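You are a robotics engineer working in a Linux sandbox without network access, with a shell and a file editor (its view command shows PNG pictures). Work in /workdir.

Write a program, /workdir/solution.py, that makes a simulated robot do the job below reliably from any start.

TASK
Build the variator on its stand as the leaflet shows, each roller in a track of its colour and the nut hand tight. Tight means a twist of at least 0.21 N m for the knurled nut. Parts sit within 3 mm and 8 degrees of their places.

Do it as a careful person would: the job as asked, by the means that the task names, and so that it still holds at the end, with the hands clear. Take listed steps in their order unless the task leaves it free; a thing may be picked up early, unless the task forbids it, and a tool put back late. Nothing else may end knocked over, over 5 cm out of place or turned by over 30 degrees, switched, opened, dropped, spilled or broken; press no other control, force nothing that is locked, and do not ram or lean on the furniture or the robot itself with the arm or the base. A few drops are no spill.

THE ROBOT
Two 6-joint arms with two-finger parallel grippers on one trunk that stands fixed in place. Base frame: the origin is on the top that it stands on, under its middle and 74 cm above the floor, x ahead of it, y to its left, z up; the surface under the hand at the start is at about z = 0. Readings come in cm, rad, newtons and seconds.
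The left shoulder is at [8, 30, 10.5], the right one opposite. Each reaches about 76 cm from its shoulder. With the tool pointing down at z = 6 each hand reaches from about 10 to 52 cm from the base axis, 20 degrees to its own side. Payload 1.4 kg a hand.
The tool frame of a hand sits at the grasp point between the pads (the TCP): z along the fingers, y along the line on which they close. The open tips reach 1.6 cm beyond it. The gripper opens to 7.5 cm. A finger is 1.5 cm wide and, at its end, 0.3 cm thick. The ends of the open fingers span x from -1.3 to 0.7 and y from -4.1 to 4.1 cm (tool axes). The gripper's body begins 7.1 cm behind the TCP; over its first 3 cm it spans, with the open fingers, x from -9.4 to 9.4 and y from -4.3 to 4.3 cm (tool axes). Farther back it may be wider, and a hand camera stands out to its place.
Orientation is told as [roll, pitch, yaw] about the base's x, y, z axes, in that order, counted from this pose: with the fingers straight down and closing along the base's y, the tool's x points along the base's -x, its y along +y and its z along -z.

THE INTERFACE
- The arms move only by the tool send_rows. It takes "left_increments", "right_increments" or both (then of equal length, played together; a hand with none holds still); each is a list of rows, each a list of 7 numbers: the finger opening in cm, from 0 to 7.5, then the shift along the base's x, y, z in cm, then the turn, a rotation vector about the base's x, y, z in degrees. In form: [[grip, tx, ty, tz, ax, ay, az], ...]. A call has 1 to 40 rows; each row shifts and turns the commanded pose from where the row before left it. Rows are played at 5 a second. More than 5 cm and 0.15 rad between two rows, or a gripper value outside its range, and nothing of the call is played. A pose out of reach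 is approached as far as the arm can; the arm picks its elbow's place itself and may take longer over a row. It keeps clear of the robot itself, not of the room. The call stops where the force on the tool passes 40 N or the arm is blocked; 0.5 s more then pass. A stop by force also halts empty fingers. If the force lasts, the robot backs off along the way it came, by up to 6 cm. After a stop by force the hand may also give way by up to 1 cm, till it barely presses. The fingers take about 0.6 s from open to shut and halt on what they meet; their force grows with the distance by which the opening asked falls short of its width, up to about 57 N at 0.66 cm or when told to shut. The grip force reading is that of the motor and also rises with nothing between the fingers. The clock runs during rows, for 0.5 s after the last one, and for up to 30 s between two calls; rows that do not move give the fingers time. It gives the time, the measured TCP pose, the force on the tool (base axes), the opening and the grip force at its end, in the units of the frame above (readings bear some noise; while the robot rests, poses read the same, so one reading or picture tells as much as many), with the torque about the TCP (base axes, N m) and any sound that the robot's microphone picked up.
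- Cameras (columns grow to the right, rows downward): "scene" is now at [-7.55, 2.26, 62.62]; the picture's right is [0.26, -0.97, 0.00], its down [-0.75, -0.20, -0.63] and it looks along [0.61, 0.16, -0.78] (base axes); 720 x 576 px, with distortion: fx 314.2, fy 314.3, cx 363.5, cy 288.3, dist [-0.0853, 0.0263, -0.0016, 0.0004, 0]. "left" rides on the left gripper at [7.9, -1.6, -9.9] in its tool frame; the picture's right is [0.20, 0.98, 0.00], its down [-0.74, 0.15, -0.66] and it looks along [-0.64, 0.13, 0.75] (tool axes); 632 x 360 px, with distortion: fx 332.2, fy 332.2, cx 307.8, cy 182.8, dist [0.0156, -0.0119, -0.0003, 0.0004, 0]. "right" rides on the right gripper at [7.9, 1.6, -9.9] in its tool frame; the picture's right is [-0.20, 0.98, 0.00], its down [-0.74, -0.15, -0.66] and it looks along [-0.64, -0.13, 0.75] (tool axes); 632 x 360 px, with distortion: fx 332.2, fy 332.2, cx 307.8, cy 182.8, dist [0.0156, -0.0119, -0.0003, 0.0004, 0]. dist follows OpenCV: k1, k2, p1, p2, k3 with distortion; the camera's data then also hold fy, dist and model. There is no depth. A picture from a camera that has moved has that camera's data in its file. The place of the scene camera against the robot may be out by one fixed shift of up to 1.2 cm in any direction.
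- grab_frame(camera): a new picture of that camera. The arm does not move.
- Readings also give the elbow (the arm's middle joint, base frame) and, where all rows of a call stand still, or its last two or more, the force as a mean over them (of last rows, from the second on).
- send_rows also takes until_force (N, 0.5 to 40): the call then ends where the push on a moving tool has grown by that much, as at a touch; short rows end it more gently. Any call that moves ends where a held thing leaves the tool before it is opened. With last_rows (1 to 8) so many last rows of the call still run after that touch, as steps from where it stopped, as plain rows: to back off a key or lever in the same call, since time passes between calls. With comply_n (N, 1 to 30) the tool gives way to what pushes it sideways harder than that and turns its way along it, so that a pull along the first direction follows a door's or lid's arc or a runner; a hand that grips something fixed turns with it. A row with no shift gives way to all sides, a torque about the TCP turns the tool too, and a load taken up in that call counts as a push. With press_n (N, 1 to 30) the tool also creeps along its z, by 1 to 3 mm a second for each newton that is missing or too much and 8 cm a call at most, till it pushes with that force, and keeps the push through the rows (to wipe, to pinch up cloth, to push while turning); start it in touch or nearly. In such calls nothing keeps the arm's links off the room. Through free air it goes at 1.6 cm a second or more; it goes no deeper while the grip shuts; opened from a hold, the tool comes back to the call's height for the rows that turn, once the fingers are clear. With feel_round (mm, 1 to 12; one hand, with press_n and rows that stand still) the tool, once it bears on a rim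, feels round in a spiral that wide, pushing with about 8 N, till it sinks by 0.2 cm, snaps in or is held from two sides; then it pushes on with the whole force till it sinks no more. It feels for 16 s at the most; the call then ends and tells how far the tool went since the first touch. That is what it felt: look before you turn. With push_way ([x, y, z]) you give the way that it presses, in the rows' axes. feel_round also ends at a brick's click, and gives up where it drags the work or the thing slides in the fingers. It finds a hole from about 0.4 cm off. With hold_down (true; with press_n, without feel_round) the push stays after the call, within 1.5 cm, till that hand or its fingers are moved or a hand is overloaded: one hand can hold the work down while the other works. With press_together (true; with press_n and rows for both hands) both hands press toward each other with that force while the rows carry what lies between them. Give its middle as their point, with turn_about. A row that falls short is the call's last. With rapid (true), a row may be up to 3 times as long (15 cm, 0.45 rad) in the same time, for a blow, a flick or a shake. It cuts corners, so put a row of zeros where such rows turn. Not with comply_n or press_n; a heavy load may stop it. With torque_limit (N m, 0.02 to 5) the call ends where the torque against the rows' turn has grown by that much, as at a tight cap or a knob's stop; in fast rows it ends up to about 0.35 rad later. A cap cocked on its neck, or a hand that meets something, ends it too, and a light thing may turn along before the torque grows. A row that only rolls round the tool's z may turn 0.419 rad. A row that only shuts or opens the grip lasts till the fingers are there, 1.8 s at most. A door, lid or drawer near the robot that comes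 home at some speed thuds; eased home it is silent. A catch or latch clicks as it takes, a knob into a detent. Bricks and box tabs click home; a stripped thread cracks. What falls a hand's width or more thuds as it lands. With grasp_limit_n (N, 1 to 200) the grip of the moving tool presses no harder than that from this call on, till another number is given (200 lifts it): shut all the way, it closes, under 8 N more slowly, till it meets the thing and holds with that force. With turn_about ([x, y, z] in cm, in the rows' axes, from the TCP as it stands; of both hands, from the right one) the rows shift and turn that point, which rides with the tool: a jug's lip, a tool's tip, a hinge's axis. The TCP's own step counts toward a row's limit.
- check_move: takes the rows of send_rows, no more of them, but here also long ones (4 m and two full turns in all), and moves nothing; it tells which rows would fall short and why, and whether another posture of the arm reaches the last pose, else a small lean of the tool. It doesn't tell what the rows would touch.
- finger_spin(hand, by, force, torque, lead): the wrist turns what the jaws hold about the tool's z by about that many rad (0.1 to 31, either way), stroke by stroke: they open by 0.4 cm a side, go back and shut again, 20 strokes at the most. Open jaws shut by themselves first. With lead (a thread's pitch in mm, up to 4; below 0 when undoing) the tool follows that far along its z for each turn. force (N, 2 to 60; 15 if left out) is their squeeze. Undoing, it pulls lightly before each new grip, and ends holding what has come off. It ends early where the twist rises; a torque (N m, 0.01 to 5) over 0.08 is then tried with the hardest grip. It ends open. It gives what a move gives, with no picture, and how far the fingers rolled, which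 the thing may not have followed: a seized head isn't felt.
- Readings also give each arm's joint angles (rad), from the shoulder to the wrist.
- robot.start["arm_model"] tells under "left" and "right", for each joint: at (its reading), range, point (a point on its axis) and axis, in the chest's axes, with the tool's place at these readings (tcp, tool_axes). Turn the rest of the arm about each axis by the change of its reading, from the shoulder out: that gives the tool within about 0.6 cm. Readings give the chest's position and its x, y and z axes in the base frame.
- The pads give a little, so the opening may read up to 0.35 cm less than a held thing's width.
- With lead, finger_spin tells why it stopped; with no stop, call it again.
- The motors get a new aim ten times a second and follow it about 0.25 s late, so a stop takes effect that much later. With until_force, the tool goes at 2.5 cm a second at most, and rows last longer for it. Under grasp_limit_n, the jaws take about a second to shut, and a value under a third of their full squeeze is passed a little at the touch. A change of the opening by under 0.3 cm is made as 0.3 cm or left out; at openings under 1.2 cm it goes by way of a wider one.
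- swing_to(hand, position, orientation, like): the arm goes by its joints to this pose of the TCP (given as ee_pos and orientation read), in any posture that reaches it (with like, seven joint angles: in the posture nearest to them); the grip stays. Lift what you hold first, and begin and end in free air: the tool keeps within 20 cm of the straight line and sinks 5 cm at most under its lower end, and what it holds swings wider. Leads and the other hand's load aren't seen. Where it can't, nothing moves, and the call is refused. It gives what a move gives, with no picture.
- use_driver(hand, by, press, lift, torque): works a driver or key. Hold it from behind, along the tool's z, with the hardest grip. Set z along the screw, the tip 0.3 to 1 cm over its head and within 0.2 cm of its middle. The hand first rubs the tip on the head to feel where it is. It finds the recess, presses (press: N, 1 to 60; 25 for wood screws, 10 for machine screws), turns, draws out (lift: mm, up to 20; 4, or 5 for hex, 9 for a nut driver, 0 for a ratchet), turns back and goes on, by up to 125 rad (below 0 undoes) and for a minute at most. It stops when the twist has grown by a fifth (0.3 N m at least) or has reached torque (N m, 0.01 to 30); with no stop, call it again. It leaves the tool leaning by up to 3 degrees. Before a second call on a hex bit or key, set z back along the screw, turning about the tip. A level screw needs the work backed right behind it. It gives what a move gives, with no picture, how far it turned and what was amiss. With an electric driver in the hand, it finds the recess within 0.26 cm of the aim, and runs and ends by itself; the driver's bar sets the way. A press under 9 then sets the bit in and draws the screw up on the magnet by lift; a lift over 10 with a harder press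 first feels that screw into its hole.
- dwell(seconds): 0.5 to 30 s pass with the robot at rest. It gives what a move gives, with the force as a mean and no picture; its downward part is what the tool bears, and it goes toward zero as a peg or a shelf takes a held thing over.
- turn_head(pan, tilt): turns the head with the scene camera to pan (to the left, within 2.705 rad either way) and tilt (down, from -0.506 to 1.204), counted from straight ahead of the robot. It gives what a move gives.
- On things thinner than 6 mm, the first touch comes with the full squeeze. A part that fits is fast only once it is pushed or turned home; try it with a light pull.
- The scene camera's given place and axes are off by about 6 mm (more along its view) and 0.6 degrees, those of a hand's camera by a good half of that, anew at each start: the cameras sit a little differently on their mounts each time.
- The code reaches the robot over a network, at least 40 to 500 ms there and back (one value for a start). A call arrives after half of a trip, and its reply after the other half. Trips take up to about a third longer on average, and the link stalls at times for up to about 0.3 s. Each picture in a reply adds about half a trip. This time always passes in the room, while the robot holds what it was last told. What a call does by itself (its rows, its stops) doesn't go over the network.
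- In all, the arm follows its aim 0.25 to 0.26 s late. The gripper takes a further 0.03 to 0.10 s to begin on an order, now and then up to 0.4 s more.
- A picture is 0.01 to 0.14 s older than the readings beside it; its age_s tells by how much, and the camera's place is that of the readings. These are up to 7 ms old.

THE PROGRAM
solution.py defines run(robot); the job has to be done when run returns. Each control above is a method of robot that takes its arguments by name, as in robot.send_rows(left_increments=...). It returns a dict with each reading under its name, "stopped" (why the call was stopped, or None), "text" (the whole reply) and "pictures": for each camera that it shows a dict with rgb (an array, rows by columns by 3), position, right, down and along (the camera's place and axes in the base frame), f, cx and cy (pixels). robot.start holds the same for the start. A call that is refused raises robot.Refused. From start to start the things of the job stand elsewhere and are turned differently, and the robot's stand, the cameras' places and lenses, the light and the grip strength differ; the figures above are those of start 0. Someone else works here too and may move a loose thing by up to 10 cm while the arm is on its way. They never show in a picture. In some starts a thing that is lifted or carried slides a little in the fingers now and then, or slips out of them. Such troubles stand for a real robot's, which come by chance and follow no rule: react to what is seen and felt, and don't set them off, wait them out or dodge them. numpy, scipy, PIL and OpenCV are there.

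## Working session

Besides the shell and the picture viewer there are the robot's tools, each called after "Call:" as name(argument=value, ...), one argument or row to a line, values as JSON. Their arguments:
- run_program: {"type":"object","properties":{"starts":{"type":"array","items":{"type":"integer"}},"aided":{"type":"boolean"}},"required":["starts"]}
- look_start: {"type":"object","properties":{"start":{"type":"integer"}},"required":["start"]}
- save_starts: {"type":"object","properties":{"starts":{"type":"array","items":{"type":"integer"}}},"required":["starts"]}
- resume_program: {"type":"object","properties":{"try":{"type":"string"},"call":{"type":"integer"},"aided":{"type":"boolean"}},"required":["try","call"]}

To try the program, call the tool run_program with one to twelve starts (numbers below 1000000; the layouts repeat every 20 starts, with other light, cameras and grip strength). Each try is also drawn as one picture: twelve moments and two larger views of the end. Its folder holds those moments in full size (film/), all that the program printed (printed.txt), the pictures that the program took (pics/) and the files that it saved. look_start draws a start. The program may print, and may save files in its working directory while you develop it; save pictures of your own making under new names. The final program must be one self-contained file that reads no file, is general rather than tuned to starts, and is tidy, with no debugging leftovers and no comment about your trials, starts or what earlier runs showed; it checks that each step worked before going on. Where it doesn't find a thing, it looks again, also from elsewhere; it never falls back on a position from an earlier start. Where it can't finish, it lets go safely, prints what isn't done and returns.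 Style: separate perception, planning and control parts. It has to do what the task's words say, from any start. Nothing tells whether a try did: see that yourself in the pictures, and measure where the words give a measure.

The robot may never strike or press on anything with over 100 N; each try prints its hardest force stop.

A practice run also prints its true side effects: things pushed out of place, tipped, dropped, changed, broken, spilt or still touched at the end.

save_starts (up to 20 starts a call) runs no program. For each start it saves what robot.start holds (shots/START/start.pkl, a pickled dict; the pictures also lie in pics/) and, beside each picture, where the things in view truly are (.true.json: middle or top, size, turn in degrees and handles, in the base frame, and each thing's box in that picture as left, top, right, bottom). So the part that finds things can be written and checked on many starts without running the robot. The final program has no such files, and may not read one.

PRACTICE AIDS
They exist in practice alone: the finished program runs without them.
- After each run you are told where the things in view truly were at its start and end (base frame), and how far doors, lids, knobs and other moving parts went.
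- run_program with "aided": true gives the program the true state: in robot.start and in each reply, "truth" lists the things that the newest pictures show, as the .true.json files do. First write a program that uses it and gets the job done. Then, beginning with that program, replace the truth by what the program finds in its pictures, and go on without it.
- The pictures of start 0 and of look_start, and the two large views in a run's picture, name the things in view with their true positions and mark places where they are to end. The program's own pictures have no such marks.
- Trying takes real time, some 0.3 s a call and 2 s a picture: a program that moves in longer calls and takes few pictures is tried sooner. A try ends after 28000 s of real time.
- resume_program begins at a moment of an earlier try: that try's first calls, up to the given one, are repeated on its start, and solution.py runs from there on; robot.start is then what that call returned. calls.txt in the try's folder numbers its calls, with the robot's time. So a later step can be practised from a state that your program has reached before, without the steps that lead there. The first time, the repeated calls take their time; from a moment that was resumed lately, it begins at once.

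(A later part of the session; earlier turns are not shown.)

```bash
cd /workdir/dev && cat src/g_planning.py
```

```text
# ======================================================================================
# Planning: viewpoints and routes
# ======================================================================================

SHUT, OPEN = 0.0, 7.5
CRUISE = 10.4  # the hand and what it carries pass over the shaft at this height
WIDE_BERTH = 2.5  # where it is free to, the hand keeps this far off the robot itself
INWARD, OUTWARD = np.array([(0, -1, 0.7, 0, 0, 0), (0, 0, -1, 0, 0, 0)])  # two ways for the joints to lift the hand
BOWS = [size * way for size in (0, 0.03, 0.06, 0.1, 0.16, 0.24, 0.35) for way in (INWARD, OUTWARD)][1:]
POSTS = np.vstack([arc(radius, z, 1.5)[:, :3] + [x, y, 0]  # the head's post and the arms' feet
                   for x, y, radius, top in ((-2.5, 0, 3, 40), (6, 30, 6, 14), (6, -30, 6, 14))
                   for z in range(0, top, 2)])


def clearance(pose, gripper, points):
    near = apply(inv(pose), points)
    return gripper.clearance(near[norm(near + 7 * UP, axis=1) < 17])


@dataclass
class Surroundings:
    """Points on what the hand must keep clear of: known exactly, or only roughly from afar."""
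    exact: np.ndarray
    rough: np.ndarray

    def gap(self, pose, gripper):
        return min(clearance(pose, gripper, self.exact), clearance(pose, gripper, self.rough))

    def crowding(self, pose, gripper):
        """What it costs that things are near the hand at this pose; infinite if it does not fit there."""
        gap = clearance(shift(0, 0, 0.25) @ pose, gripper, self.exact)
        if gap < 0.05:
            return np.inf
        return 2 * max(0.0, 0.8 - gap) + 0.6 * max(0.0, 2 - clearance(pose, gripper, self.rough)) ** 2


def lowest(poses, opening, load=None):
    """The height of the lowest point of the hand and its load at each pose."""
    points = Gripper(opening).corners
    if load:
        points = np.vstack([points, apply(load.pose, np.vstack([load.kind.shape.cloud, np.zeros(3)]))])
    poses = np.reshape(poses, (-1, 4, 4))
    return (poses[:, 2, :3] @ points.T).min(1) + poses[:, 2, 3]


def viewpoint(model, target, sight, around, height=CRUISE - 0.6, roll=0.0, lean=0.1, sway=0.0):
    """A tool pose above `height` that has `target` at `sight` in the tool frame, or as nearly so as can be."""
    way = shift(target) @ spin(heading(target - model.base)) @ turn(sway, 0, 0)
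    leans = lean + radians([*range(0, 46, 5), -6, -11, -16, -21])
    poses = np.array([way @ turn(0, -angle, 0) @ spin(roll) @ DOWN @ shift(-np.array(at) - back * UP)
                      for at, angle, back in product((sight, (0.5, 0, 8)), leans, range(8))])
    gripper = Gripper(OPEN)
    for pose in poses[(model.solve(poses, margin=WIDE_BERTH)[1] > ROOM) & (lowest(poses, OPEN) > height)]:
        if around.gap(pose, gripper) > 1.2:
            return pose
    return None


def climb(model, joints, opening, load):
    """Joint rows that lift the hand and its load to the cruising height.

    The hand leans outward where the wrist needs it and, once it has risen, moves out if it is near the robot.
    """
    pose = model.true_poses(joints)[0]
    outward = unit((pose[:3, 3] - model.base) * [1, 1, 0])
    rows, step = [joints], np.zeros(6)
    while (missing := CRUISE - lowest(model.true_poses(rows[-1]), opening, load)[0]) > 0.2 and step[2] < 25:
        steps = [step + np.r_[out * outward + min(missing, 1.6) * UP, lean * np.cross(outward, UP)]
                 for out in ((0, 0.8, 1.6) if step[2] else (0,)) for lean in radians(np.arange(0, 12, 1.5))]
        found, room = model.solve([moved(pose, step, FINGERTIP) for step in steps], rows[-1],
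                                  margin=min(0.3 + 0.5 * step[2], WIDE_BERTH))
        best = np.minimum(room, ROOM).argmax()
        rows.append(found[best])
        step = steps[best]
    return rows


def sweep(model, start, end, bow=BOWS[0]):
    """Joint rows from `start` to `end`, eased at both ends and short enough to be played."""
    count = 3 if bow.any() else 1
    while True:
        ease = np.linspace(0, 1, count + 1)[:, None]
        ease = ease - 0.08 * np.sin(2 * pi * ease)
        rows = start + (end - start) * ease + bow * np.sin(pi * ease)
        poses = model.read_poses(rows)
        steps = np.array([step_between(a, b) for a, b in zip(poses, poses[1:])])
        excess = max(norm(steps[:, :3], axis=1).max() / 3.5, norm(steps[:, 3:], axis=1).max() / 0.125)
        if excess <= 1:
            return list(rows[1:])
        count = max(count + 1, int(count * excess))


def route(model, start, end, opening, load, around):
    """Joint rows from `start` straight up, over everything, and straight down to `end`."""
    up, down = (climb(model, joints, opening, load) for joints in (start, end))
    gripper, overs = Gripper(opening), []
    for bow in BOWS:
        over = sweep(model, up[-1], down[-1], bow)
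        rows = np.array([up[-1]] + over)
        poses, room = model.true_poses(rows), model.room(rows, WIDE_BERTH)
        gaps = [around.gap(pose, gripper) for pose in poses]
        short = max(CRUISE - 0.35 - lowest(poses, opening, load).min(), min(2, gaps[0], gaps[-1]) - 0.4 - min(gaps),
                    15 * (min(ROOM, room[0], room[-1]) - room.min()) - 0.2)
        overs.append((short, over))
        if short <= 0:
            break

    def rows_through(stops):
        return [row for a, b in zip(stops, stops[1:]) for row in sweep(model, a, b)]
    return rows_through(up) + min(overs, key=lambda over: over[0])[1] + rows_through(down[::-1])


# ======================================================================================
# Planning: grips, and where to take the part with them
# ======================================================================================

LEANS = radians([-10, 0, 8, 15, 22, 29, 36])  # of a hand that brings a part to its seat
NUT_LEANS = radians([0, 8, 15, 22])
WIDE_LEANS = radians(np.linspace(-33, 37, 29))  # as far as the gripper can lean over the table
TIPS_BACK = radians(31)  # a part that is let go with less tilt than this settles upright
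FIRST_TURN = 1.0  # the nut is turned this far onto its thread before the fingers first open


@dataclass
class Load:
    """A part between the fingers, with its pose in the tool frame."""
    kind: Kind
    pose: np.ndarray
    width: float


@dataclass
class Transfer:
    """One hand takes a part with the tool at `grip` (in the part's frame) and brings it to `goal`."""
    side: str
    grip: np.ndarray
    width: float
    goal: np.ndarray
    cost: float
    seat: int = None  # which of the seats the goal is; None for a spot on the table


def holding(tip, way, lean):
    """The tool pose with its fingertips at `tip`, heading `way` and leaning about the closing line."""
    return shift(tip) @ spin(way) @ turn(0, -lean, 0) @ DOWN @ shift(-FINGERTIP)


LEANING = np.array([holding(np.zeros(3), 0, lean) for lean in WIDE_LEANS])


def upright_grips(kind, leans):
    """Tool poses on the upright part, in its frame, and what each costs."""
    ways = list(product(kind.headings, leans))
    poses = [holding((kind.floor + 0.57 * abs(np.sin(lean))) * UP, way, lean) for way, lean in ways]
    return np.array(poses), np.array([((lean - 0.25) / 0.45) ** 2 for _, lean in ways])


def righting_grips(kind, pose):
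    """Tool poses in the frame of a part that has fallen over, each with the width that the fingers meet."""
    x, y, z = pose[:3, :3].T
    if kind.shape is SLIDE:
        lines = [(heading(line), width) for line, width in ((x, 1.2), (y, kind.width)) if abs(line[2]) < 0.45]
    elif kind.shape in ROLLERS:
        lines = [(a, 2.0) for a in angles(6, pi)]
    else:
        lines = [(heading(z) + pi / 2, kind.width)]
    pinch, ground = apply(pose, kind.shape.middle + 0.2 * UP), apply(pose, kind.shape.cloud)[:, 2].min()
    grips = []
    for (line, width), side, lean in product(lines, (-1, 1), WIDE_LEANS[::2]):
        tool = holding(pinch, line + side * pi / 2, lean)
        depth = min((lowest(tool, width)[0] - ground - 0.15) / np.cos(lean), 0.45)
        grips.append((inv(pose) @ tool @ shift(0, 0, depth), width))
    return grips


def strain(model, poses, rise):
    """What it costs to take each pose and to go `rise` straight up from it; infinite if out of reach."""
    shape = np.shape(poses)[:-2]
    joints, room = model.solve(poses)
    room = np.minimum(room, model.solve(shift(0, 0, rise) @ np.reshape(poses, (-1, 4, 4)))[1])
    cost = 0.06 / np.maximum(room, ROOM) + 0.25 * joints[:, 5] ** 2 + 2 * (joints[:, 4] - pi / 2) ** 2
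    return np.where(room > ROOM, cost, np.inf).reshape(shape)


def taking_cost(model, kind, pose, grips):
    """What it costs to take the part at `pose` with each grip; infinite if the hand would meet the table."""
    tools = pose @ grips
    ground = apply(pose, kind.shape.cloud)[:, 2].min()
    clear = (-tools[:, 2, 2] > np.cos(radians(41))) & (lowest(tools, kind.width) > ground + 0.05)
    return np.where(clear, strain(model, tools, 1.8), np.inf)


def cheapest(costs, extra):
    """The index and cost of the cheapest entry once the slow `extra(*index)`, never below 0, is added."""
    best, least = None, np.inf
    for flat in np.argsort(costs, axis=None):
        index = np.unravel_index(flat, costs.shape)
        if costs[index] >= least:
            break
        if (cost := costs[index] + extra(*index)) < least:
            best, least = index, cost
    return best, least


def resting(shape, pose, spot):
    """The part, turned as in `pose`, with its middle over the spot and touching it."""
    return shift(spot - [*apply(pose, shape.middle)[:2], apply(pose, shape.cloud)[:, 2].min()]) @ pose


def setting_down(kind, grip):
    """The part's attitude, as upright as this grip allows over the table, and the tilt that is left."""
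    poses = LEANING @ inv(grip)
    heights = poses[:, 2, :3]  # of the part's axes; rollers and the bush look the same in more than one attitude
    if kind.shape in ROLLERS:
        tilts = np.arcsin(np.abs(heights[:, 1]).clip(0, 1))
    else:
        tilts = np.arccos((np.abs(heights[:, 2]) if kind.shape is BUSH else heights[:, 2]).clip(-1, 1))
    best = ((tilts / 0.2) ** 2 + (WIDE_LEANS / 0.8) ** 2).argmin()
    return poses[best], tilts[best]


def spread_out(spots, stand, count=10):
    """A few of the spots, those near the stand first, and none near another."""
    chosen = []
    for spot in sorted(spots, key=lambda spot: norm(spot - stand[:3, 3])):
        if len(chosen) < count and all(norm(spot - other) > 7 for other in chosen):
            chosen.append(spot)
    return chosen


def plan_setting_down(models, kind, grips, spots, around, onward=lambda pose: 0.0):
    """The best transfer to a spot, of `grips` (side, grip, width, cost); `onward` is the cost from where it rests."""
    plans = []
    for side, grip, width, cost in grips:
        attitude, tilt = setting_down(kind, grip)
        cost += (tilt / 0.3) ** 2 if tilt < TIPS_BACK else 8 + 3 * tilt
        goals = np.array([resting(kind.shape, spin(a) @ attitude, spot) for spot in spots for a in angles(12)])
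        costs = cost + strain(models[side], goals @ grip, 1.8)
        plans += [Transfer(side, grip, width, goal, cost) for goal, cost in zip(goals, costs) if cost < np.inf]

    def extra(i):
        plan = plans[i]
        cost = around.crowding(plan.goal @ plan.grip, Gripper(plan.width + 0.5))
        return cost if cost == np.inf else cost + onward(levelled(upright(kind, plan.goal), kind.shape.middle))
    index, _ = cheapest(np.array([plan.cost for plan in plans]), extra)
    return index and plans[index[0]]


def plan_stroke(models, nut, rise, around):
    """The arm and the tool poses of the longest clockwise stroke that can be given to the nut, seated at `nut`."""
    kind, gripper, strokes = KINDS["nut"], Gripper(KINDS["nut"].width + 1.0), []
    for (side, model), lean in product(models.items(), NUT_LEANS):
        tip = apply(nut, (kind.floor + 0.57 * np.sin(lean)) * UP)
        ways = heading(nut[:3, 3] - model.base) - np.arange(-2, 2, 0.11)
        poses = np.array([holding(tip, way, lean) for way in ways])
        able = np.isfinite(strain(model, poses, rise)) & [clearance(pose, gripper, around.rough) > 1.5 for pose in poses]
        for run in np.split(np.arange(len(ways)), np.flatnonzero(np.diff(able)) + 1):
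            spare = max(len(run) - 25, 0) // 2
            if able[run[0]] and len(run) > 6:
                strokes.append((min(len(run), 25) - 12 * lean, side, poses[run[spare:len(run) - spare]]))
    if not strokes:
        raise Trouble("no hand can turn the nut")
    return max(strokes, key=lambda stroke: stroke[0])[1:]


def screwed(pose, nut, angle):
    """The pose turned clockwise about the nut's axis."""
    return nut @ spin(-angle) @ inv(nut) @ pose


class Planner:
    """Finds how to bring a part to one of its `seats`, which it enters from `rise` above."""

    def __init__(self, models, kind, seats, rise, around):
        self.models, self.kind, self.seats, self.around = models, kind, np.array(seats), around
        self.endings = {side: self._endings(model, rise) for side, model in models.items()}
        self.onward_costs = {}

    def _endings(self, model, rise):
        """The grips that this arm can bring to a seat, each with the best seat and its cost."""
        grips, costs = upright_grips(self.kind, NUT_LEANS[:3] if self.kind.shape is NUT else LEANS)
        table = costs[:, None] + strain(model, self.seats[None] @ grips[:, None], rise)
        if self.kind.shape is NUT:
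            table += strain(model, self.seats[None] @ spin(-FIRST_TURN) @ grips[:, None], 0)
        gripper = Gripper(self.kind.width + 0.3)
        best = [cheapest(row, lambda seat: self.around.crowding(self.seats[seat] @ grip, gripper))
                for grip, row in zip(grips, table)]
        return [(grip, index[0], cost) for grip, (index, cost) in zip(grips, best) if index]

    def direct(self, pose):
        """The best transfer from `pose` straight to a seat, or None."""
        plans, gripper = [], Gripper(self.kind.width + 1.0)
        for side, endings in self.endings.items():
            if endings:
                grips, seats, costs = map(np.array, zip(*endings))
                index, cost = cheapest(costs + taking_cost(self.models[side], self.kind, pose, grips),
                                       lambda i: self.around.crowding(pose @ grips[i], gripper))
                if index:
                    plans.append(Transfer(side, grips[index], self.kind.width, self.seats[seats[index]], cost,
                                          seats[index]))
        return min(plans, key=lambda plan: plan.cost, default=None)

    def staged(self, pose, spots):
        """The best transfer from `pose` to a spot where the part stands upright and can be seated from, or None."""
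        kind = self.kind
        if tilt_of(pose) < TIPS_BACK:
            grips = [(grip, kind.width, cost) for grip, cost in zip(*upright_grips(kind, WIDE_LEANS[1::3]))]
        else:
            grips = [(grip, width, 0.0) for grip, width in righting_grips(kind, pose)]
        takes = []
        for side, model in self.models.items():
            efforts = taking_cost(model, kind, pose, np.reshape([grip[0] for grip in grips], (-1, 4, 4)))
            takes += [(side, grip, width, cost / 3 + effort + self.around.crowding(pose @ grip, Gripper(width + 1.0)))
                      for (grip, width, cost), effort in zip(grips, efforts) if effort < np.inf]
        takes.sort(key=lambda take: take[3] + 10 * setting_down(kind, take[1])[1])
        return plan_setting_down(self.models, kind, takes[:8], spots, self.around, self._onward)

    def _onward(self, rest):
        """What the next transfer would cost, from where the part is left at `rest`."""
        kind, standing = self.kind, tilt_of(rest) < TIPS_BACK
        alike = standing and len(kind.headings) > 2
        key = (*np.round(rest[:2, 3] / 3), *np.round(rest[:3, :3].ravel() * (0 if alike else 4)))
        if key not in self.onward_costs:
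            if standing:
                cost = getattr(self.direct(rest), "cost", np.inf)
            else:
                grips = np.array([grip for grip, _ in righting_grips(kind, rest)])
                tilts = np.array([setting_down(kind, grip)[1] for grip in grips])
                costs = np.min([taking_cost(model, kind, rest, grips) for model in self.models.values()], 0)
                cost = (costs + np.where(tilts < TIPS_BACK, 0, 10 + 5 * tilts)).min()
            self.onward_costs[key] = 0.4 * min(cost, 50)
        return self.onward_costs[key]


# ======================================================================================
# Planning: the steps of the leaflet
# ======================================================================================

@dataclass
class Step:
    """Parts of one kind go to their places, each of which is a list of equally good seats in the stand's frame."""
    kind: Kind
    places: list
    entry: float  # the height over its seat at which the part first meets something
    slack: float  # from this height it slides home by itself
    twist: float = radians(6)  # how far it may end turned about the upright
    filled: dict = field(default_factory=dict)  # the pose of the part in each place that has one

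    @property
    def seats(self):
        """The seats of the places that are still empty."""
        return [seat for index, place in enumerate(self.places) if index not in self.filled for seat in place]

    def seat_of(self, pose):
        """The seat that a part with this pose in the stand's frame sits in, or None."""
        shape = self.kind.shape
        for seat in self.seats:
            off = step_between(seat, upright(self.kind, pose), shape.middle)
            turned = 0 if shape in (BUSH, NUT) else abs(off[5])
            if norm(off[:3]) < 0.35 and norm(off[3:5]) < min(0.28 / shape.radius, 0.15) and turned < self.twist:
                return seat
        return None

    def fill(self, pose):
        """Counts the part with this pose in the stand's frame as fitted."""
        seat = self.seat_of(pose)
        place = next(index for index, place in enumerate(self.places) if any(other is seat for other in place))
        self.filled[place] = seat @ spin(heading((inv(seat) @ pose)[:3, 0]))


ON_COLLAR = shift(0, 0, 3.0)
IN_TRACK = shift(2.9, 0, 2.22)  # this and the next two are in the pulley's frame
ON_BUSH = shift(0, 0, 2.6)
ON_RIB = shift(4.15, 0, 3.6)
ON_PLATE = shift(0, 0, 8.25)


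def first_steps(way):
    """The bush, and the pulley with one of its ribs along `way`."""
    return [Step(KINDS["bush"], [[ON_COLLAR @ spin(a) for a in angles(12)]], 6.25, 4.0),
            Step(KINDS["pulley"], [[ON_COLLAR @ spin(way + a) for a in angles(6)]], 4.0, 1.5, pi / 6)]


def later_steps(pulley):
    """What goes into and onto the pulley."""
    def tracks(first):
        return [[pulley @ spin(first + a) @ IN_TRACK @ spin(b) for b in angles(2)] for a in angles(3)]
    return [Step(KINDS["red roller"], tracks(-pi / 6), 1.0, 0.4),
            Step(KINDS["blue roller"], tracks(pi / 6), 1.0, 0.4),
            Step(KINDS["ramp plate"], [[pulley @ spin(a) @ ON_BUSH for a in angles(3)]], 2.25, 0.7, radians(1.0)),
            Step(KINDS["slide piece"], [[pulley @ spin(a) @ ON_RIB] for a in angles(3)], 1.3, 0.25),
            Step(KINDS["nut"], [[ON_PLATE @ spin(a) for a in angles(12)]], 1.05, 1.0)]
```

```bash
cd /workdir/dev && cat src/b_shapes.py && cat src/e_survey.py
```

```text
# ======================================================================================
# Shapes of the parts and of the gripper
# ======================================================================================

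SKIN = 0.03  # solids are this much smaller than their edges, which so stay in sight


def arc(radius, z, spacing, start=0.0, end=2 * pi):
    """Points and tangents along a level arc."""
    count = max(2, round(radius * (end - start) / spacing))
    a = start + (np.arange(count) + 0.5) / count * (end - start)
    return np.c_[radius * np.cos(a), radius * np.sin(a), z + 0 * a, -np.sin(a), np.cos(a), 0 * a]


def chain(corners, spacing):
    """Points and tangents along straight edges."""
    rows = []
    corners = np.array(corners, float)
    for a, b in zip(corners, corners[1:]):
        count = max(1, round(norm(b - a) / spacing))
        rows += [np.r_[a + (k + 0.5) / count * (b - a), (b - a) / norm(b - a)] for k in range(count)]
    return np.array(rows)


def mirrored(*edges):
    edges = np.vstack(edges)
    return np.vstack([edges, edges * [1, -1, 1, 1, -1, 1]])


def placed(pose, edges):
    return np.c_[apply(pose, edges[:, :3]), edges[:, 3:] @ pose[:3, :3].T]


def repeated(edges, count, start=0.0):
    return np.vstack([placed(spin(start + a), edges) for a in angles(count)])


def sector(points, count, start=0.0):
    """Distance along and beside the nearest of `count` spokes."""
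    x, y = points[..., 0], points[..., 1]
    a = wrap(np.arctan2(y, x) - start, 2 * pi / count)
    radius = np.hypot(x, y)
    return radius * np.cos(a), np.abs(radius * np.sin(a))


def within(values, low, high):
    return (values > low + SKIN) & (values < high - SKIN)


def tube(points, inner, outer, bottom, top):
    radius = np.hypot(points[..., 0], points[..., 1])
    return within(radius, inner, outer) & within(points[..., 2], bottom, top)


@dataclass
class Colour:
    """Red against green and yellow against blue, as log ratios; lightness is counted from the mat's."""
    tint: tuple
    width: float
    darkest: float = -9.0
    lightest: float = 9.0

    def likeness(self, colours, shade=0.0):
        off = ((colours[..., :2] - np.float32(self.tint)) ** 2).sum(-1) / self.width ** 2
        beyond = np.clip(colours[..., 2], self.darkest - shade, self.lightest + shade) - colours[..., 2]
        return np.exp(-off / 2 - (beyond / 0.15) ** 2)


MAT, WOOD = Colour((-0.25, 0.03), 0.08), Colour((0.16, 0.37), 0.07)
RED, BLUE = Colour((0.85, 0.5), 0.25), Colour((-0.31, -0.7), 0.25)
BRASS, GOLD = Colour((0.12, 0.61), 0.09), Colour((0.25, 1.1), 0.22)
SLATE, STEEL = Colour((-0.04, -0.09), 0.06), Colour((0.02, 0.08), 0.1, lightest=0.4)
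WHITE = Colour((0.03, 0.1), 0.1, darkest=0.25)


class Shape:
    """A part as sharp edges, round walls (radius, bottom, top) and a test for its inside.

    These three are given with the round walls about z; `frame` turns them into the part's axes.
    The colour is looked for all over the part or, if its walls mirror what is around, at the points of `face`.
    """

    def __init__(self, colour, edges, walls, solid, frame=np.eye(4), face=None):
        self.colour, self.edges, self.walls, self.solid, self.frame = colour, np.vstack(edges), walls, solid, frame
        rings = [arc(radius, z, 0.3) for radius, bottom, top in walls for z in np.arange(top, bottom, -0.4)]
        self.cloud = apply(frame, np.vstack([self.edges] + rings)[:, :3])
        self.middle = np.array([0, 0, (self.cloud[:, 2].min() + self.cloud[:, 2].max()) / 2])
        self.half_height = np.ptp(self.cloud[:, 2]) / 2
        self.radius = norm(self.cloud - self.middle, axis=1).max()
        lattice = self.middle + self.radius * np.array(list(product(np.linspace(-1, 1, 20), repeat=3)))
        flesh = apply(frame, lattice[solid(lattice)] if face is None else face)
        self.flesh = flesh[::len(flesh) // 90 + 1]

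    def outline(self, eye):
        """The edges together with the outlines of the round walls as seen from `eye`."""
        eye = apply(self.frame.T, eye)
        rows = [self.edges]
        for (radius, bottom, top), side in product(self.walls, (1, -1)):
            a = heading(eye) + side * np.arccos(min(radius / (norm(eye[:2]) + 1e-9), 1))
            x, y = radius * np.cos(a), radius * np.sin(a)
            rows.append(chain([(x, y, bottom), (x, y, top)], 0.2))
        return placed(self.frame, np.vstack(rows))

    def hides(self, points, eye):
        """Which of the points lie behind this shape."""
        ways = eye - points
        ways /= norm(ways, axis=1)[:, None]
        nearest = np.einsum("ij,ij->i", self.middle - points, ways)
        half = self.radius ** 2 - norm(self.middle - points, axis=1) ** 2 + nearest ** 2
        met = np.flatnonzero(half > 0)
        first = np.maximum(nearest[met] - np.sqrt(half[met]), 0.15)
        along = first[:, None] + np.arange(0, 2 * self.radius, 0.09)
        hidden = np.zeros(len(points), bool)
        hidden[met] = self.solid(apply(self.frame.T, points[met, None] + along[..., None] * ways[met, None])).any(1)
        return hidden


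def stand_shape():
    def solid(p):
        return (tube(p, -1, 7.5, 0, 1.7) | tube(p, -1, 7.1, 0, 2.14) | tube(p, -1, 1.83, 0, 3.0)
                | tube(p, -1, 0.72, 0, 8.2) | tube(p, -1, 0.58, 0, 9.15))
    edges = [arc(7.5, 1.7, 0.55), arc(7.1, 2.14, 0.55), arc(1.83, 3.0, 0.25), arc(0.49, 9.25, 0.15)]
    return Shape(SLATE, edges, [(0.72, 3.1, 8.0), (0.61, 8.4, 9.1)], solid)


def bush_shape():
    edges = [arc(1.14, 4.0, 0.2), arc(0.78, 3.95, 0.2), arc(1.19, 0.03, 0.2)]
    return Shape(STEEL, edges, [(1.2, 0.1, 3.9)], lambda p: tube(p, 0.78, 1.19, 0, 3.95),
                 face=arc(0.98, 4.0, 0.3)[:, :3])


def pulley_shape():
    """Ribs at 0, 120 and 240 degrees; tracks at 30 degrees and every 60 from there."""
    def solid(p):
        along, beside = sector(p, 3)
        out, across = sector(p, 6, pi / 6)
        return (tube(p, 1.2, 5.62, 0.6, 1.04) | tube(p, 4.89, 5.2, 0.6, 3.44) | tube(p, 1.2, 1.7, 0, 2.76)
                | within(along, 4.05, 5.11) & within(beside, -1, 0.19) & within(p[..., 2], 1, 4.9)
                | within(out, 1.6, 4.9) & within(across, 0.8, 1.04) & within(p[..., 2], 1, 2.21))
    rib = mirrored(chain([(4.05, 0.19, 3.5), (4.05, 0.19, 4.9), (5.11, 0.19, 4.9), (5.11, 0.19, 3.5)], 0.28))
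    track = mirrored(chain([(2.1, 0.8, 2.21), (4.6, 0.8, 2.21)], 0.4),
                     chain([(2.1, 1.04, 2.21), (4.6, 1.04, 2.21)], 0.4),
                     chain([(4.12, 0, 1.66), (4.12, 0.75, 1.66)], 0.4),
                     chain([(4.87, 0, 2.43), (4.87, 0.75, 2.43)], 0.4))
    edges = [arc(5.64, 1.04, 0.6), arc(5.2, 3.44, 0.45), arc(4.89, 3.44, 0.45), arc(1.7, 2.76, 0.3),
             arc(1.2, 2.76, 0.3), repeated(rib, 3), repeated(track, 6, pi / 6)]
    return Shape(STEEL, edges, [], solid)


def plate_shape():
    """Notches at 0, 120 and 240 degrees, each in a level land between the sloping ramps."""
    def solid(p):
        along, beside = sector(p, 3)
        ramp = np.interp(np.hypot(along, beside), [1.8, 4.65], [1.6, 0.34])
        top = np.maximum(ramp, 1.6 - 2.2 * np.maximum(beside - 1.05, 0))
        notch = (along > 3.44) & (beside < 0.7)
        return tube(p, 0.735, 1.38, 1.4, 2.6) | tube(p, 0.735, 4.58, top - 0.35, top) & ~notch
    notch = mirrored(chain([(3.48, 0, 1.61), (3.48, 0.66, 1.61), (4.55, 0.66, 1.61)], 0.17))
    rim = arc(4.65, 0.34, 0.25, 0.42, 2 * pi / 3 - 0.42)
    edges = [arc(1.38, 2.6, 0.22), arc(0.735, 2.55, 0.18), arc(1.38, 1.61, 0.28),
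             repeated(notch, 3), repeated(rim, 3)]
    return Shape(BRASS, edges, [(1.38, 1.75, 2.55)], solid)


def roller_shape(colour):
    """Its axis is y, and its origin its middle."""
    edges = [arc(r, z, 0.2) for r in (0.95, 0.73, 0.436) for z in (-0.75, 0.75)]
    return Shape(colour, edges, [(1.0, -0.65, 0.65)], lambda p: tube(p, -1, 0.97, -0.75, 0.75), turn(pi / 2, 0, 0))


def slide_shape():
    """A head on a narrower stem; the slot opens toward +x."""
    def solid(p):
        x, y, z = p[..., 0], np.abs(p[..., 1]), p[..., 2]
        body = within(y, -1, 0.64) & within(z, 0, 1.5) | within(y, -1, 0.95) & within(z, 0.62, 1.5)
        return within(x, -0.6, 0.6) & body & ~((y < 0.232 + SKIN) & (x > -0.175 - SKIN))
    edges = [chain([(-0.6, 0, z), (-0.6, y, z), (0.6, y, z), (0.6, 0.232, z), (-0.175, 0.232, z),
                    (-0.175, 0, z)], 0.18) for y, z in ((0.95, 1.5), (0.64, 0))]
    edges += [chain([(x, 0.95, 1.5), (x, 0.95, 0.62), (x, 0.64, 0.62), (x, 0.64, 0)], 0.18) for x in (-0.6, 0.6)]
    edges += [chain([(-0.6, 0.95, 0.62), (0.6, 0.95, 0.62)], 0.18), chain([(0.6, 0.232, 0), (0.6, 0.232, 1.5)], 0.18)]
    return Shape(WHITE, [mirrored(*edges)], [], solid)


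def nut_shape():
    edges = [arc(1.53, 1.5, 0.22), arc(0.62, 1.47, 0.16), arc(1.55, 0.3, 0.22)]
    return Shape(GOLD, edges, [(1.58, 0.4, 1.4)], lambda p: tube(p, 0.62, 1.55, 0.3, 1.47))


STAND, BUSH, PULLEY, PLATE = stand_shape(), bush_shape(), pulley_shape(), plate_shape()
ROLLERS = RED_ROLLER, BLUE_ROLLER = roller_shape(RED), roller_shape(BLUE)
SLIDE, NUT = slide_shape(), nut_shape()


class Assembly:
    """The stand and the parts on it as one shape; `pieces` are (shape, pose in the stand's frame)."""

    middle = np.array([0.0, 0.0, 5.0])

    def __init__(self, pieces):
        self.pieces = pieces
        self.cloud = np.vstack([apply(pose, shape.cloud) for shape, pose in pieces])

    def outline(self, eye):
        return np.vstack([placed(pose, shape.outline(apply(inv(pose), eye))) for shape, pose in self.pieces])

    def hides(self, points, eye):
        hidden = np.zeros(len(points), bool)
        for shape, pose in self.pieces[::-1]:
            hidden[~hidden] = shape.hides(apply(inv(pose), points[~hidden]), apply(inv(pose), eye))
        return hidden


FINGERTIP = np.array([0, 0, 1.55])
FINGER_BACK = [(0.55, 0.01, 1.5), (0.55, 0.28, 1.5), (0.56, 0.75, -1.2), (0.56, 2.38, -5.08)]
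FINGER_BLADE = [(0.55, 0.01, 1.5), (-0.58, 0.03, 1.55), (-1.83, 0.03, 0.12), (-3.23, 0.13, -1.4), (-5.2, 0.26, -3.6)]
# Sections through a finger: z, the far x (the near one is 0.58), the inner and the outer y.
FINGER_SECTIONS = [(1.55, -0.6, 0, 0.28), (-1.2, -3.1, 0.1, 0.75), (-5.1, -6.7, 0.3, 2.4), (-7.1, -8.6, 0.3, 2.7)]
PALM = np.array([*product((-9.4, 9.4), (-4.4, 4.4), (-7.1, -16)), *product([11.5], (-3.5, 3.5), (-9.5, -13))])


class Gripper:
    """The fingers at one opening and the body behind them, as convex pieces in the tool frame."""

    middle = np.zeros(3)

    def __init__(self, opening):
        self.opening = opening
        rings = [np.array([(x, y + opening / 2, z) for x in (far, 0.58) for y in (inner, outer)])
                 for z, far, inner, outer in FINGER_SECTIONS]
        self.pieces = [np.vstack(pair) * [1, side, 1] for pair in zip(rings, rings[1:]) for side in (1, -1)] + [PALM]
        self.corners = np.vstack(self.pieces)

    @cached_property
    def faces(self):
        return [np.unique(ConvexHull(piece).equations.round(4), axis=0) for piece in self.pieces]

    def clearance(self, points):
        """Roughly the least distance to the points; below 0 where one is inside."""
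        return min(((points @ f[:, :3].T + f[:, 3]).max(1).min(initial=9) for f in self.faces))

    def hides(self, points, eye, margin=0.06):
        hidden = np.zeros(len(points), bool)
        ways = eye - points
        points = points + 0.25 * ways / norm(ways, axis=1)[:, None]
        for faces in self.faces[:-1]:
            here = points @ faces[:, :3].T + faces[:, 3] - margin
            there = faces[:, :3] @ eye + faces[:, 3] - margin
            cut = here / (here - there + 1e-12)
            enter = np.where(here > 0, np.where(there > 0, 2, cut), 0).max(1)
            hidden |= enter < np.where(there > 0, cut, 1).min(1)
        return hidden

    def outline(self, eye):
        rows = []
        for side in (1, -1):
            edges = [chain(FINGER_BACK[:2], 0.09), chain(FINGER_BACK[1:], 0.2)]
            if self.opening / 2 - side * eye[1] > 0.6:
                edges.append(chain(FINGER_BLADE, 0.28))
            rows.append((np.vstack(edges) + [0, self.opening / 2, 0, 0, 0, 0]) * [1, side, 1, 1, side, 1])
        return np.vstack(rows)


@dataclass(eq=False)
class Kind:
    """How a kind of part may lie about and how it is held. Upright, its z points up."""
    name: str
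    shape: Shape
    width: float  # between the fingers
    floor: float  # the height on the part down to which the fingers reach
    headings: np.ndarray  # of the gripper in the part's frame; at 0 it closes along y
    attitudes: list  # the ways in which it may be found lying


def tilted(tilts, count):
    return [spin(a) @ turn(0, radians(tilt), 0) @ spin(-a) for tilt in tilts for a in angles(count)]


def attitudes(rests, yaws):
    return [spin(a) @ rest for rest in rests for a in yaws]


LEVEL = [np.eye(4)]
ON_EACH_FACE = LEVEL + tilted([90], 4) + [turn(pi, 0, 0)]
KINDS = {kind.name: kind for kind in (
    Kind("bush", BUSH, 2.4, 2.6, angles(12), LEVEL + tilted([90], 24)),
    Kind("pulley", PULLEY, 3.4, 2.05, angles(6) + pi / 3,
         [t @ spin(a) for t in LEVEL + tilted([7], 6) + tilted([14], 10) for a in angles(12, 2 * pi / 3)]),
    Kind("red roller", RED_ROLLER, 1.5, 0.25, angles(2), attitudes(LEVEL, angles(12, pi)) + [turn(pi / 2, 0, 0)]),
    Kind("blue roller", BLUE_ROLLER, 1.5, 0.25, angles(2), attitudes(LEVEL, angles(12, pi)) + [turn(pi / 2, 0, 0)]),
    Kind("ramp plate", PLATE, 2.76, 1.75, angles(12),
         [t @ spin(a) for t in LEVEL + tilted([9], 8) for a in angles(12, 2 * pi / 3)]),
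    Kind("slide piece", SLIDE, 1.9, 0.75, angles(2), attitudes(ON_EACH_FACE, angles(24))),
    Kind("nut", NUT, 3.2, 0.45, angles(12), LEVEL + tilted([15, 30, 45], 10) + tilted([90], 24)),
)}


# ======================================================================================
# Perception: the table from afar
# ======================================================================================

BOARD_TOP = 0.9
BENCH = 56  # the things of this job lie no farther than this to either side of the stand
ARMS_SHADOW = (16, 27)  # nearer than this x and beyond this y, the scene picture shows the parked arms
FEET = 9  # and nearer than this x their feet


@dataclass(eq=False)
class Lead:
    """A patch in a picture that may be a loose part; `place` would be its middle."""
    kind: Kind
    place: np.ndarray

    @property
    def cloud(self):
        return self.kind.shape.cloud[::3] - self.kind.shape.middle + self.place


def disc(radius):
    return cv2.getStructuringElement(cv2.MORPH_ELLIPSE, (2 * round(radius * TopView.SCALE) + 1,) * 2)


def ring(radius):
    return disc(radius) - cv2.erode(disc(radius), None, borderValue=0)


def mean_over(image, mask):
    return cv2.filter2D(image, -1, mask / mask.sum())


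class TopView:
    """A picture laid flat on a level plane, as if taken from straight above."""

    SCALE = 5  # pixels to the cm

    def __init__(self, picture, ground=BOARD_TOP, uprights=None):
        """The scene picture shows the `uprights` itself; for one from a hand they are given."""
        x, y = np.mgrid[1:62:1 / self.SCALE, -62:66:1 / self.SCALE]
        self.picture, self.ground = picture, ground
        self.points = np.dstack([x, y, 0 * x + ground])
        self.pixels = picture.project(self.points)
        self.seen = picture.shows(self.pixels)
        self.colours = picture.sample(picture.colours, self.pixels)
        self.uprights = self._uprights() if uprights is None else uprights
        robot = (x < FEET) | (x < ARMS_SHADOW[0]) & (np.abs(y) > ARMS_SHADOW[1])
        self.ignored = (self.uprights > 0) | robot & (uprights is None)

    def likeness(self, colour):
        return np.float32(colour.likeness(self.colours) * self.seen)

    def _uprights(self):
        """The leaflets and walls: large pale regions that reach the back of the table, and all behind them."""
        x, y = self.points[..., 0], self.points[..., 1]
        pale = (self.likeness(WHITE) > 0.3) | (self.likeness(STEEL) > 0.3) & (y < -45)
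        pale = cv2.morphologyEx(np.uint8(pale & (x > 22)), cv2.MORPH_OPEN, disc(0.8))
        count, labels, stats, _ = cv2.connectedComponentsWithStats(pale)
        reach = stats[:, cv2.CC_STAT_TOP] + stats[:, cv2.CC_STAT_HEIGHT]
        chosen = (stats[:, cv2.CC_STAT_AREA] > 30 * self.SCALE ** 2) & (reach > 0.9 * len(pale)) & (np.arange(count) > 0)
        return np.maximum.accumulate(np.uint8(chosen[labels]))

    def fences(self):
        """Points on the leaflets and walls, which rise from the rims of their regions and lean back."""
        rim = self.points[cv2.dilate(self.uprights, disc(0.2)) > self.uprights][::6]
        return np.vstack([rim + [0.2 * z - 0.3, 0, z] for z in np.arange(0, 26, 2.0)])

    def patches(self, colour, radius, height, count):
        """The places, at this height, of the round patches of this colour, the clearest first."""
        likeness = self.likeness(colour)
        inside = mean_over(likeness, disc(radius))
        if radius < 2:
            around = ring(2 * radius + 0.2)
            strength = inside - 0.4 * cv2.dilate(inside, around) - 1.2 * mean_over(inside, around)
        else:
            strength = inside - mean_over(likeness, ring(1.4 * radius))
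        strength[self.ignored | (strength < cv2.dilate(strength, disc(max(radius, 1.2))))] = 0
        peaks = np.argwhere(strength > 0.05)
        peaks = peaks[np.argsort(-strength[tuple(peaks.T)])][:count]
        return [self.picture.on_level(self.pixels[i, j], height) for i, j in peaks]

    def stand(self):
        """The stand's pose, or None."""
        fits = [search([self.picture], STAND, [shift(*place[:2], 0)], grid(3, 0.25), 0.25,
                       spread(3, 0.01, 0.01, 1))[0] for place in self.patches(SLATE, 7.2, 2.0, 3)]
        best = max(fits, key=lambda fit: fit.score, default=Fit(None, 0.0))
        return shift(*best.pose[:2, 3], 0) if best.score > 0.25 else None

    def leads(self, kind, stand):
        """Where parts of this kind may lie, the likeliest first."""
        shape = kind.shape
        radius = 0.92 * norm(shape.cloud[:, :2], axis=1).max() if shape.radius > 1.5 else 0.9
        found = self.patches(shape.colour, radius, self.ground + shape.half_height, 30)
        return [Lead(kind, place) for place in found
                if abs(place[1] - stand[1, 3]) < BENCH and len(self.picture.in_sight(place[None]))]

    def free_spots(self, radius):
        """Places with plain mat or plain board for `radius` all round them."""
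        light = cv2.GaussianBlur(self.colours[..., 2], (0, 0), 1)
        plain = cv2.morphologyEx(light, cv2.MORPH_GRADIENT, disc(0.4)) < 0.22
        plain &= ~self.ignored
        spots = []
        for colour, height in ((MAT, 0.0), (WOOD, BOARD_TOP)):
            free = cv2.erode(np.uint8(plain & (self.likeness(colour) > 0.3)), disc(radius)) > 0
            spots += [np.r_[point[:2], height] for point in self.points[::10, ::10][free[::10, ::10]]]
        return spots
```

```bash
cd /workdir/dev && cat src/f_armmodel.py lg.py calls.py build.py; ls; ls ../runs | tail -20; grep -n "SETBACK" ../runs/019_start57/notes.txt | cut -c1-200 | head -20
```

```text
# ======================================================================================
# Planning: the arm's kinematics and their calibration
# ======================================================================================

DOWN = pose_of(np.diag([-1.0, 1.0, -1.0]))  # the tool pointing down, its camera on the -x side
MOVING = [0, 1, 3, 4, 5, 6]  # of the seven joint readings
ROOM = 0.04  # the joints keep this far from their limits
HEAD_POST = np.array([(-2.5, 0, 0), (-2.5, 0, 60)])
HAND_BALLS = np.array([(7.6, -1.6, -12, 1.6), (-2.4, 0, -1, 4.3), (-0.7, 4.9, -6.2, 1.7), (-0.7, -4.9, -6.2, 1.7)])


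class ArmModel:
    """Turns joint readings into tool poses, both as the robot reads them and as they truly are."""

    # Errors: joint zeros (6), sag of the joints under load (6), the base (5), the hand (6).
    USUAL = np.r_[np.zeros(9), radians([0.6, 0.6]), np.zeros(12)]
    DOUBT = np.r_[radians([1.2] + [2.3] * 5), radians([0.01] + [0.5] * 4 + [0.1]),
                  [1.2, 1.2, 0.3], radians([0.8, 0.8]), [0.07] * 3, radians([0.25] * 3)]

    def __init__(self, start, side):
        model, chest = start["arm_model"][side], np.array(start["chest position"])
        self.axes = np.array(model["axis"], float)[MOVING]
        self.axes /= norm(self.axes, axis=1)[:, None]
        self.points = np.array(model["point"])[MOVING] + chest
        self.zero, self.limits = np.array(model["at"])[MOVING], np.array(model["range"])[MOVING]
        self.home = pose_of(Rotation.from_matrix(np.transpose(model["tool_axes"])).as_matrix(), model["tcp"] + chest)
        self.limits[0, 1], self.limits[2, 0] = 1.35, 0.45  # off the other arm, and with the elbow bent
        self.base = self.points[0] * [1, 1, 0]
        self.balls = HAND_BALLS * [1, np.sign(self.base[1]), 1, 1]  # around the hand: x, y, z and radius
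        self.barred = []  # postures that the robot would not take
        self.errors = self.USUAL.copy()

    def _chain(self, joints):
        """The tool poses, and each joint's axis and a point on it, for rows of joint angles."""
        total = np.tile(np.eye(4), (len(joints), 1, 1))
        axes, points = [], []
        for axis, point, angle in zip(self.axes, self.points, (joints - self.zero).T):
            axes.append(total[:, :3, :3] @ axis)
            points.append(total[:, :3, :3] @ point + total[:, :3, 3])
            link = np.tile(np.eye(4), (len(joints), 1, 1))
            link[:, :3, :3] = Rotation.from_rotvec(angle[:, None] * axis).as_matrix()
            link[:, :3, 3] = point - link[:, :3, :3] @ point
            total = total @ link
        return total @ self.home, np.stack(axes, 1), np.stack(points, 1)

    def read_poses(self, joints):
        return self._chain(np.atleast_2d(joints))[0]

    def true_poses(self, joints):
        joints, errors = np.atleast_2d(joints), self.errors
        poses, axes, points = self._chain(joints)
        weight = poses[:, :3, 3] - 12 * poses[:, :3, 2]
        load = (np.cross(weight[:, None] - points, -UP) * axes).sum(-1) / 30
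        base = moved(np.eye(4), np.r_[errors[12:17], 0], self.base)
        return base @ self._chain(joints + errors[:6] + errors[6:12] * load)[0] @ moved(np.eye(4), errors[17:])

    def room(self, joints, margin=0.3):
        """How far (rad) each posture is within the arm's limits; ROOM with the hand `margin` off the robot itself."""
        poses, _, points = self._chain(joints)
        balls = self.balls[:, :3] @ poses[:, :3, :3].transpose(0, 2, 1) + poses[:, None, :3, 3]
        rods = (self.base, self.base + 11 * UP, 5.6), (points[:, 1:2], points[:, 2:3], 4.9), (*HEAD_POST, 4.0)
        gaps = np.hstack([off_segment(balls, start, end) - radius - self.balls[:, 3] for start, end, radius in rods])
        return np.column_stack([joints - self.limits[:, 0], self.limits[:, 1] - joints, ROOM + (gaps - margin) / 30,
                                *(norm(joints - barred, axis=1) - 0.08 for barred in self.barred)]).min(1)

    def solve(self, goals, guess=None, poses_of=None, margin=0.3):
        """Joint readings for these true poses, and the room that each has; it is -1 where there are none."""
        goals, poses_of = np.reshape(goals, (-1, 4, 4)), poses_of or self.true_poses
        joints = self._guess(goals) if guess is None else np.tile(guess, (len(goals), 1))
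        todo = np.arange(len(goals))
        for _ in range(16):
            poses = poses_of(joints[todo])
            rotation = Rotation.from_matrix(goals[todo, :3, :3] @ poses[:, :3, :3].transpose(0, 2, 1))
            miss = np.c_[goals[todo, :3, 3] - poses[:, :3, 3], rotation.as_rotvec()]
            off = norm(miss, axis=1) > 3e-4
            todo, miss = todo[off], miss[off]
            if not len(todo):
                break
            poses, axes, points = self._chain(joints[todo])
            rows = np.concatenate([np.cross(axes, poses[:, None, :3, 3] - points), axes], -1)
            step = np.linalg.solve(rows @ rows.transpose(0, 2, 1) + 1e-6 * np.eye(6), rows @ miss[..., None])[..., 0]
            joints[todo] += step / np.maximum(1, np.abs(step).max(1, keepdims=True) / 0.5)
        room = self.room(joints, margin)
        room[todo] = -1
        return joints, room

    def _guess(self, goals):
        wrists = goals[:, :3, 3] - 16.6 * goals[:, :3, 2] - 4.4 * goals[:, :3, 0] - self.base
        joints = np.tile([0, 0.2, 1.8, 1.2, pi / 2, 0], (len(goals), 1))
        joints[:, 0] = heading(wrists.T) * np.sign(self.axes[0, 2])
        change = self.read_poses(joints)[:, :3, :3].transpose(0, 2, 1) @ goals[:, :3, :3]
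        roll = np.arctan2(change[:, 1, 0] - change[:, 0, 1], change[:, 0, 0] + change[:, 1, 1])
        joints[:, 5] = roll * np.sign(self.axes[5] @ self.home[:3, 2])
        return joints

    def calibrate(self, joints, seen, stand):
        """Fits the errors so that the stand, seen at these poses in the tool frame, is upright at `stand`.

        Returns how far each view still disagrees, as a multiple of its usual scatter.
        """
        def misses(scaled):
            self.errors = self.USUAL + scaled * self.DOUBT
            stands = self.true_poses(joints) @ seen
            return np.c_[((stands @ np.r_[STAND.middle, 1])[:, :3] - apply(stand, STAND.middle)) / 0.06,
                         stands[:, :2, 2] / radians(0.25)]
        scaled = (self.errors - self.USUAL) / self.DOUBT
        scaled = least_squares(lambda x: np.r_[np.arcsinh(misses(x)).ravel(), x], scaled).x
        return np.abs(misses(scaled)).max(1)
from lib import *
exec(open('truthpose.py').read())
def log(name): return pickle.load(open(glob.glob(f'/workdir/runs/{name}/log.pkl')[0],'rb'))
def scenes(L): return [(k,c[2]) for k,c in enumerate(L) if k and c[0]=='grab_frame' and c[1]['camera']=='scene']
def truth(r): return [{**t,'name':NAMES.get(t['name'],t['name'])} for t in r.get('truth',[])]
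from lg import *
import sys
L=log(sys.argv[1]);ims=[]
for k in eval('['+sys.argv[2]+']'):
    n,kw,r=L[k]
    if n=='grab_frame': ims.append(fitto(cv2.putText(Picture(r['pictures'][kw['camera']]).rgb[::(1 if kw['camera']=='scene' else -1),::(1 if kw['camera']=='scene' else -1),::-1].copy(),str(k),(5,20),0,.6,(0,255,255),2),632,360))
    else:
        s=[x for x in SIDES if x+'_increments' in kw][0]
        print(k,s,len(kw[s+'_increments']),'grip',kw[s+'_increments'][-1][0],r[s+'_ee_pos'],r[s+'_joint angles'],r[s+'_grip_width'],r[s+'_ft_force'],(r['stopped'] or '')[:60])
if ims: mont(ims,'../tmp/m.png',int(sys.argv[3]) if len(sys.argv)>3 else 2)
import glob,sys,re,os
src=''.join(open(f).read() for f in sorted(glob.glob('/workdir/dev/src/*.py')))
if sys.argv[1:]==['final']:
    src=''.join(l for l in src.splitlines(True) if not l.rstrip().endswith('# DEBUG'))
else:
    res=(sys.argv[1],int(sys.argv[2])) if len(sys.argv)>2 else None
    if os.environ.get('EXTRA'): src+='\n\n'+open('/workdir/dev/'+os.environ['EXTRA']).read()
    src+=open('/workdir/dev/harness.py').read()+f'\nRESUME = {res!r}\n'
open('/workdir/solution.py','w').write(src);compile(src,'solution.py','exec');print(len(src.splitlines()),'lines')
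base0.py
build.py
calls.py
e1.py
e2.py
e3.py
ed.py
f1.py
f2.py
f3.py
f4.py
f5.py
g1.py
g2.py
g3.py
g4.py
harness.py
k2.py
k3.py
k4.py
kin1.py
lg.py
lib.py
models0.py
mont.py
p1.py
p2.py
p3.py
p4.py
p5.py
replay.py
src
src_v1
src_v2
src_v3
src_v4
sv.py
t1.py
t2.py
t3.py
t4.py
t5.py
t6.py
t7.py
t8.py
truthpose.py
u1.py
u2.py
u3.py
u4.py
u5.py
u6.py
u7.py
u8.py
u9.py
vis0.py
w1.py
w2.py
w3.py
w4.py
w5.py
w6.py
w7.py
w8.py
w9.py
x_fric.py
x_nut.py
x_self.py
x_survey.py
015_start32
015_start34
016_start13
017_start34
018_start43
018_start52
018_start55
018_start56
019_start41
019_start45
019_start46
019_start47
019_start48
019_start50
019_start51
019_start52
019_start53
019_start57
019_start58
019_start59
142:[189] SETBACK the red roller is not where it was
152:[199] SETBACK no hand can take the red roller as it lies
179:[249] SETBACK the right arm stopped: stopped in row 4 (right hand): the arm was blocked; the commanded pose is now the measured one
182:[250] SETBACK the right arm stopped: stopped in row 8 (right hand): the arm was blocked; the commanded pose is now the measured one
201:[262] SETBACK no hand can take the red roller as it lies
263:[316] SETBACK the right arm stopped: stopped in row 4 (right hand): the arm was blocked (forearm on something outside); the commanded pose is now the measured one
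266:[317] SETBACK the right arm stopped: stopped in row 8 (right hand): the arm was blocked; the commanded pose is now the measured one
327:[371] SETBACK the right arm stopped: stopped in row 4 (right hand): the arm was blocked (forearm on something outside); the commanded pose is now the measured one
```

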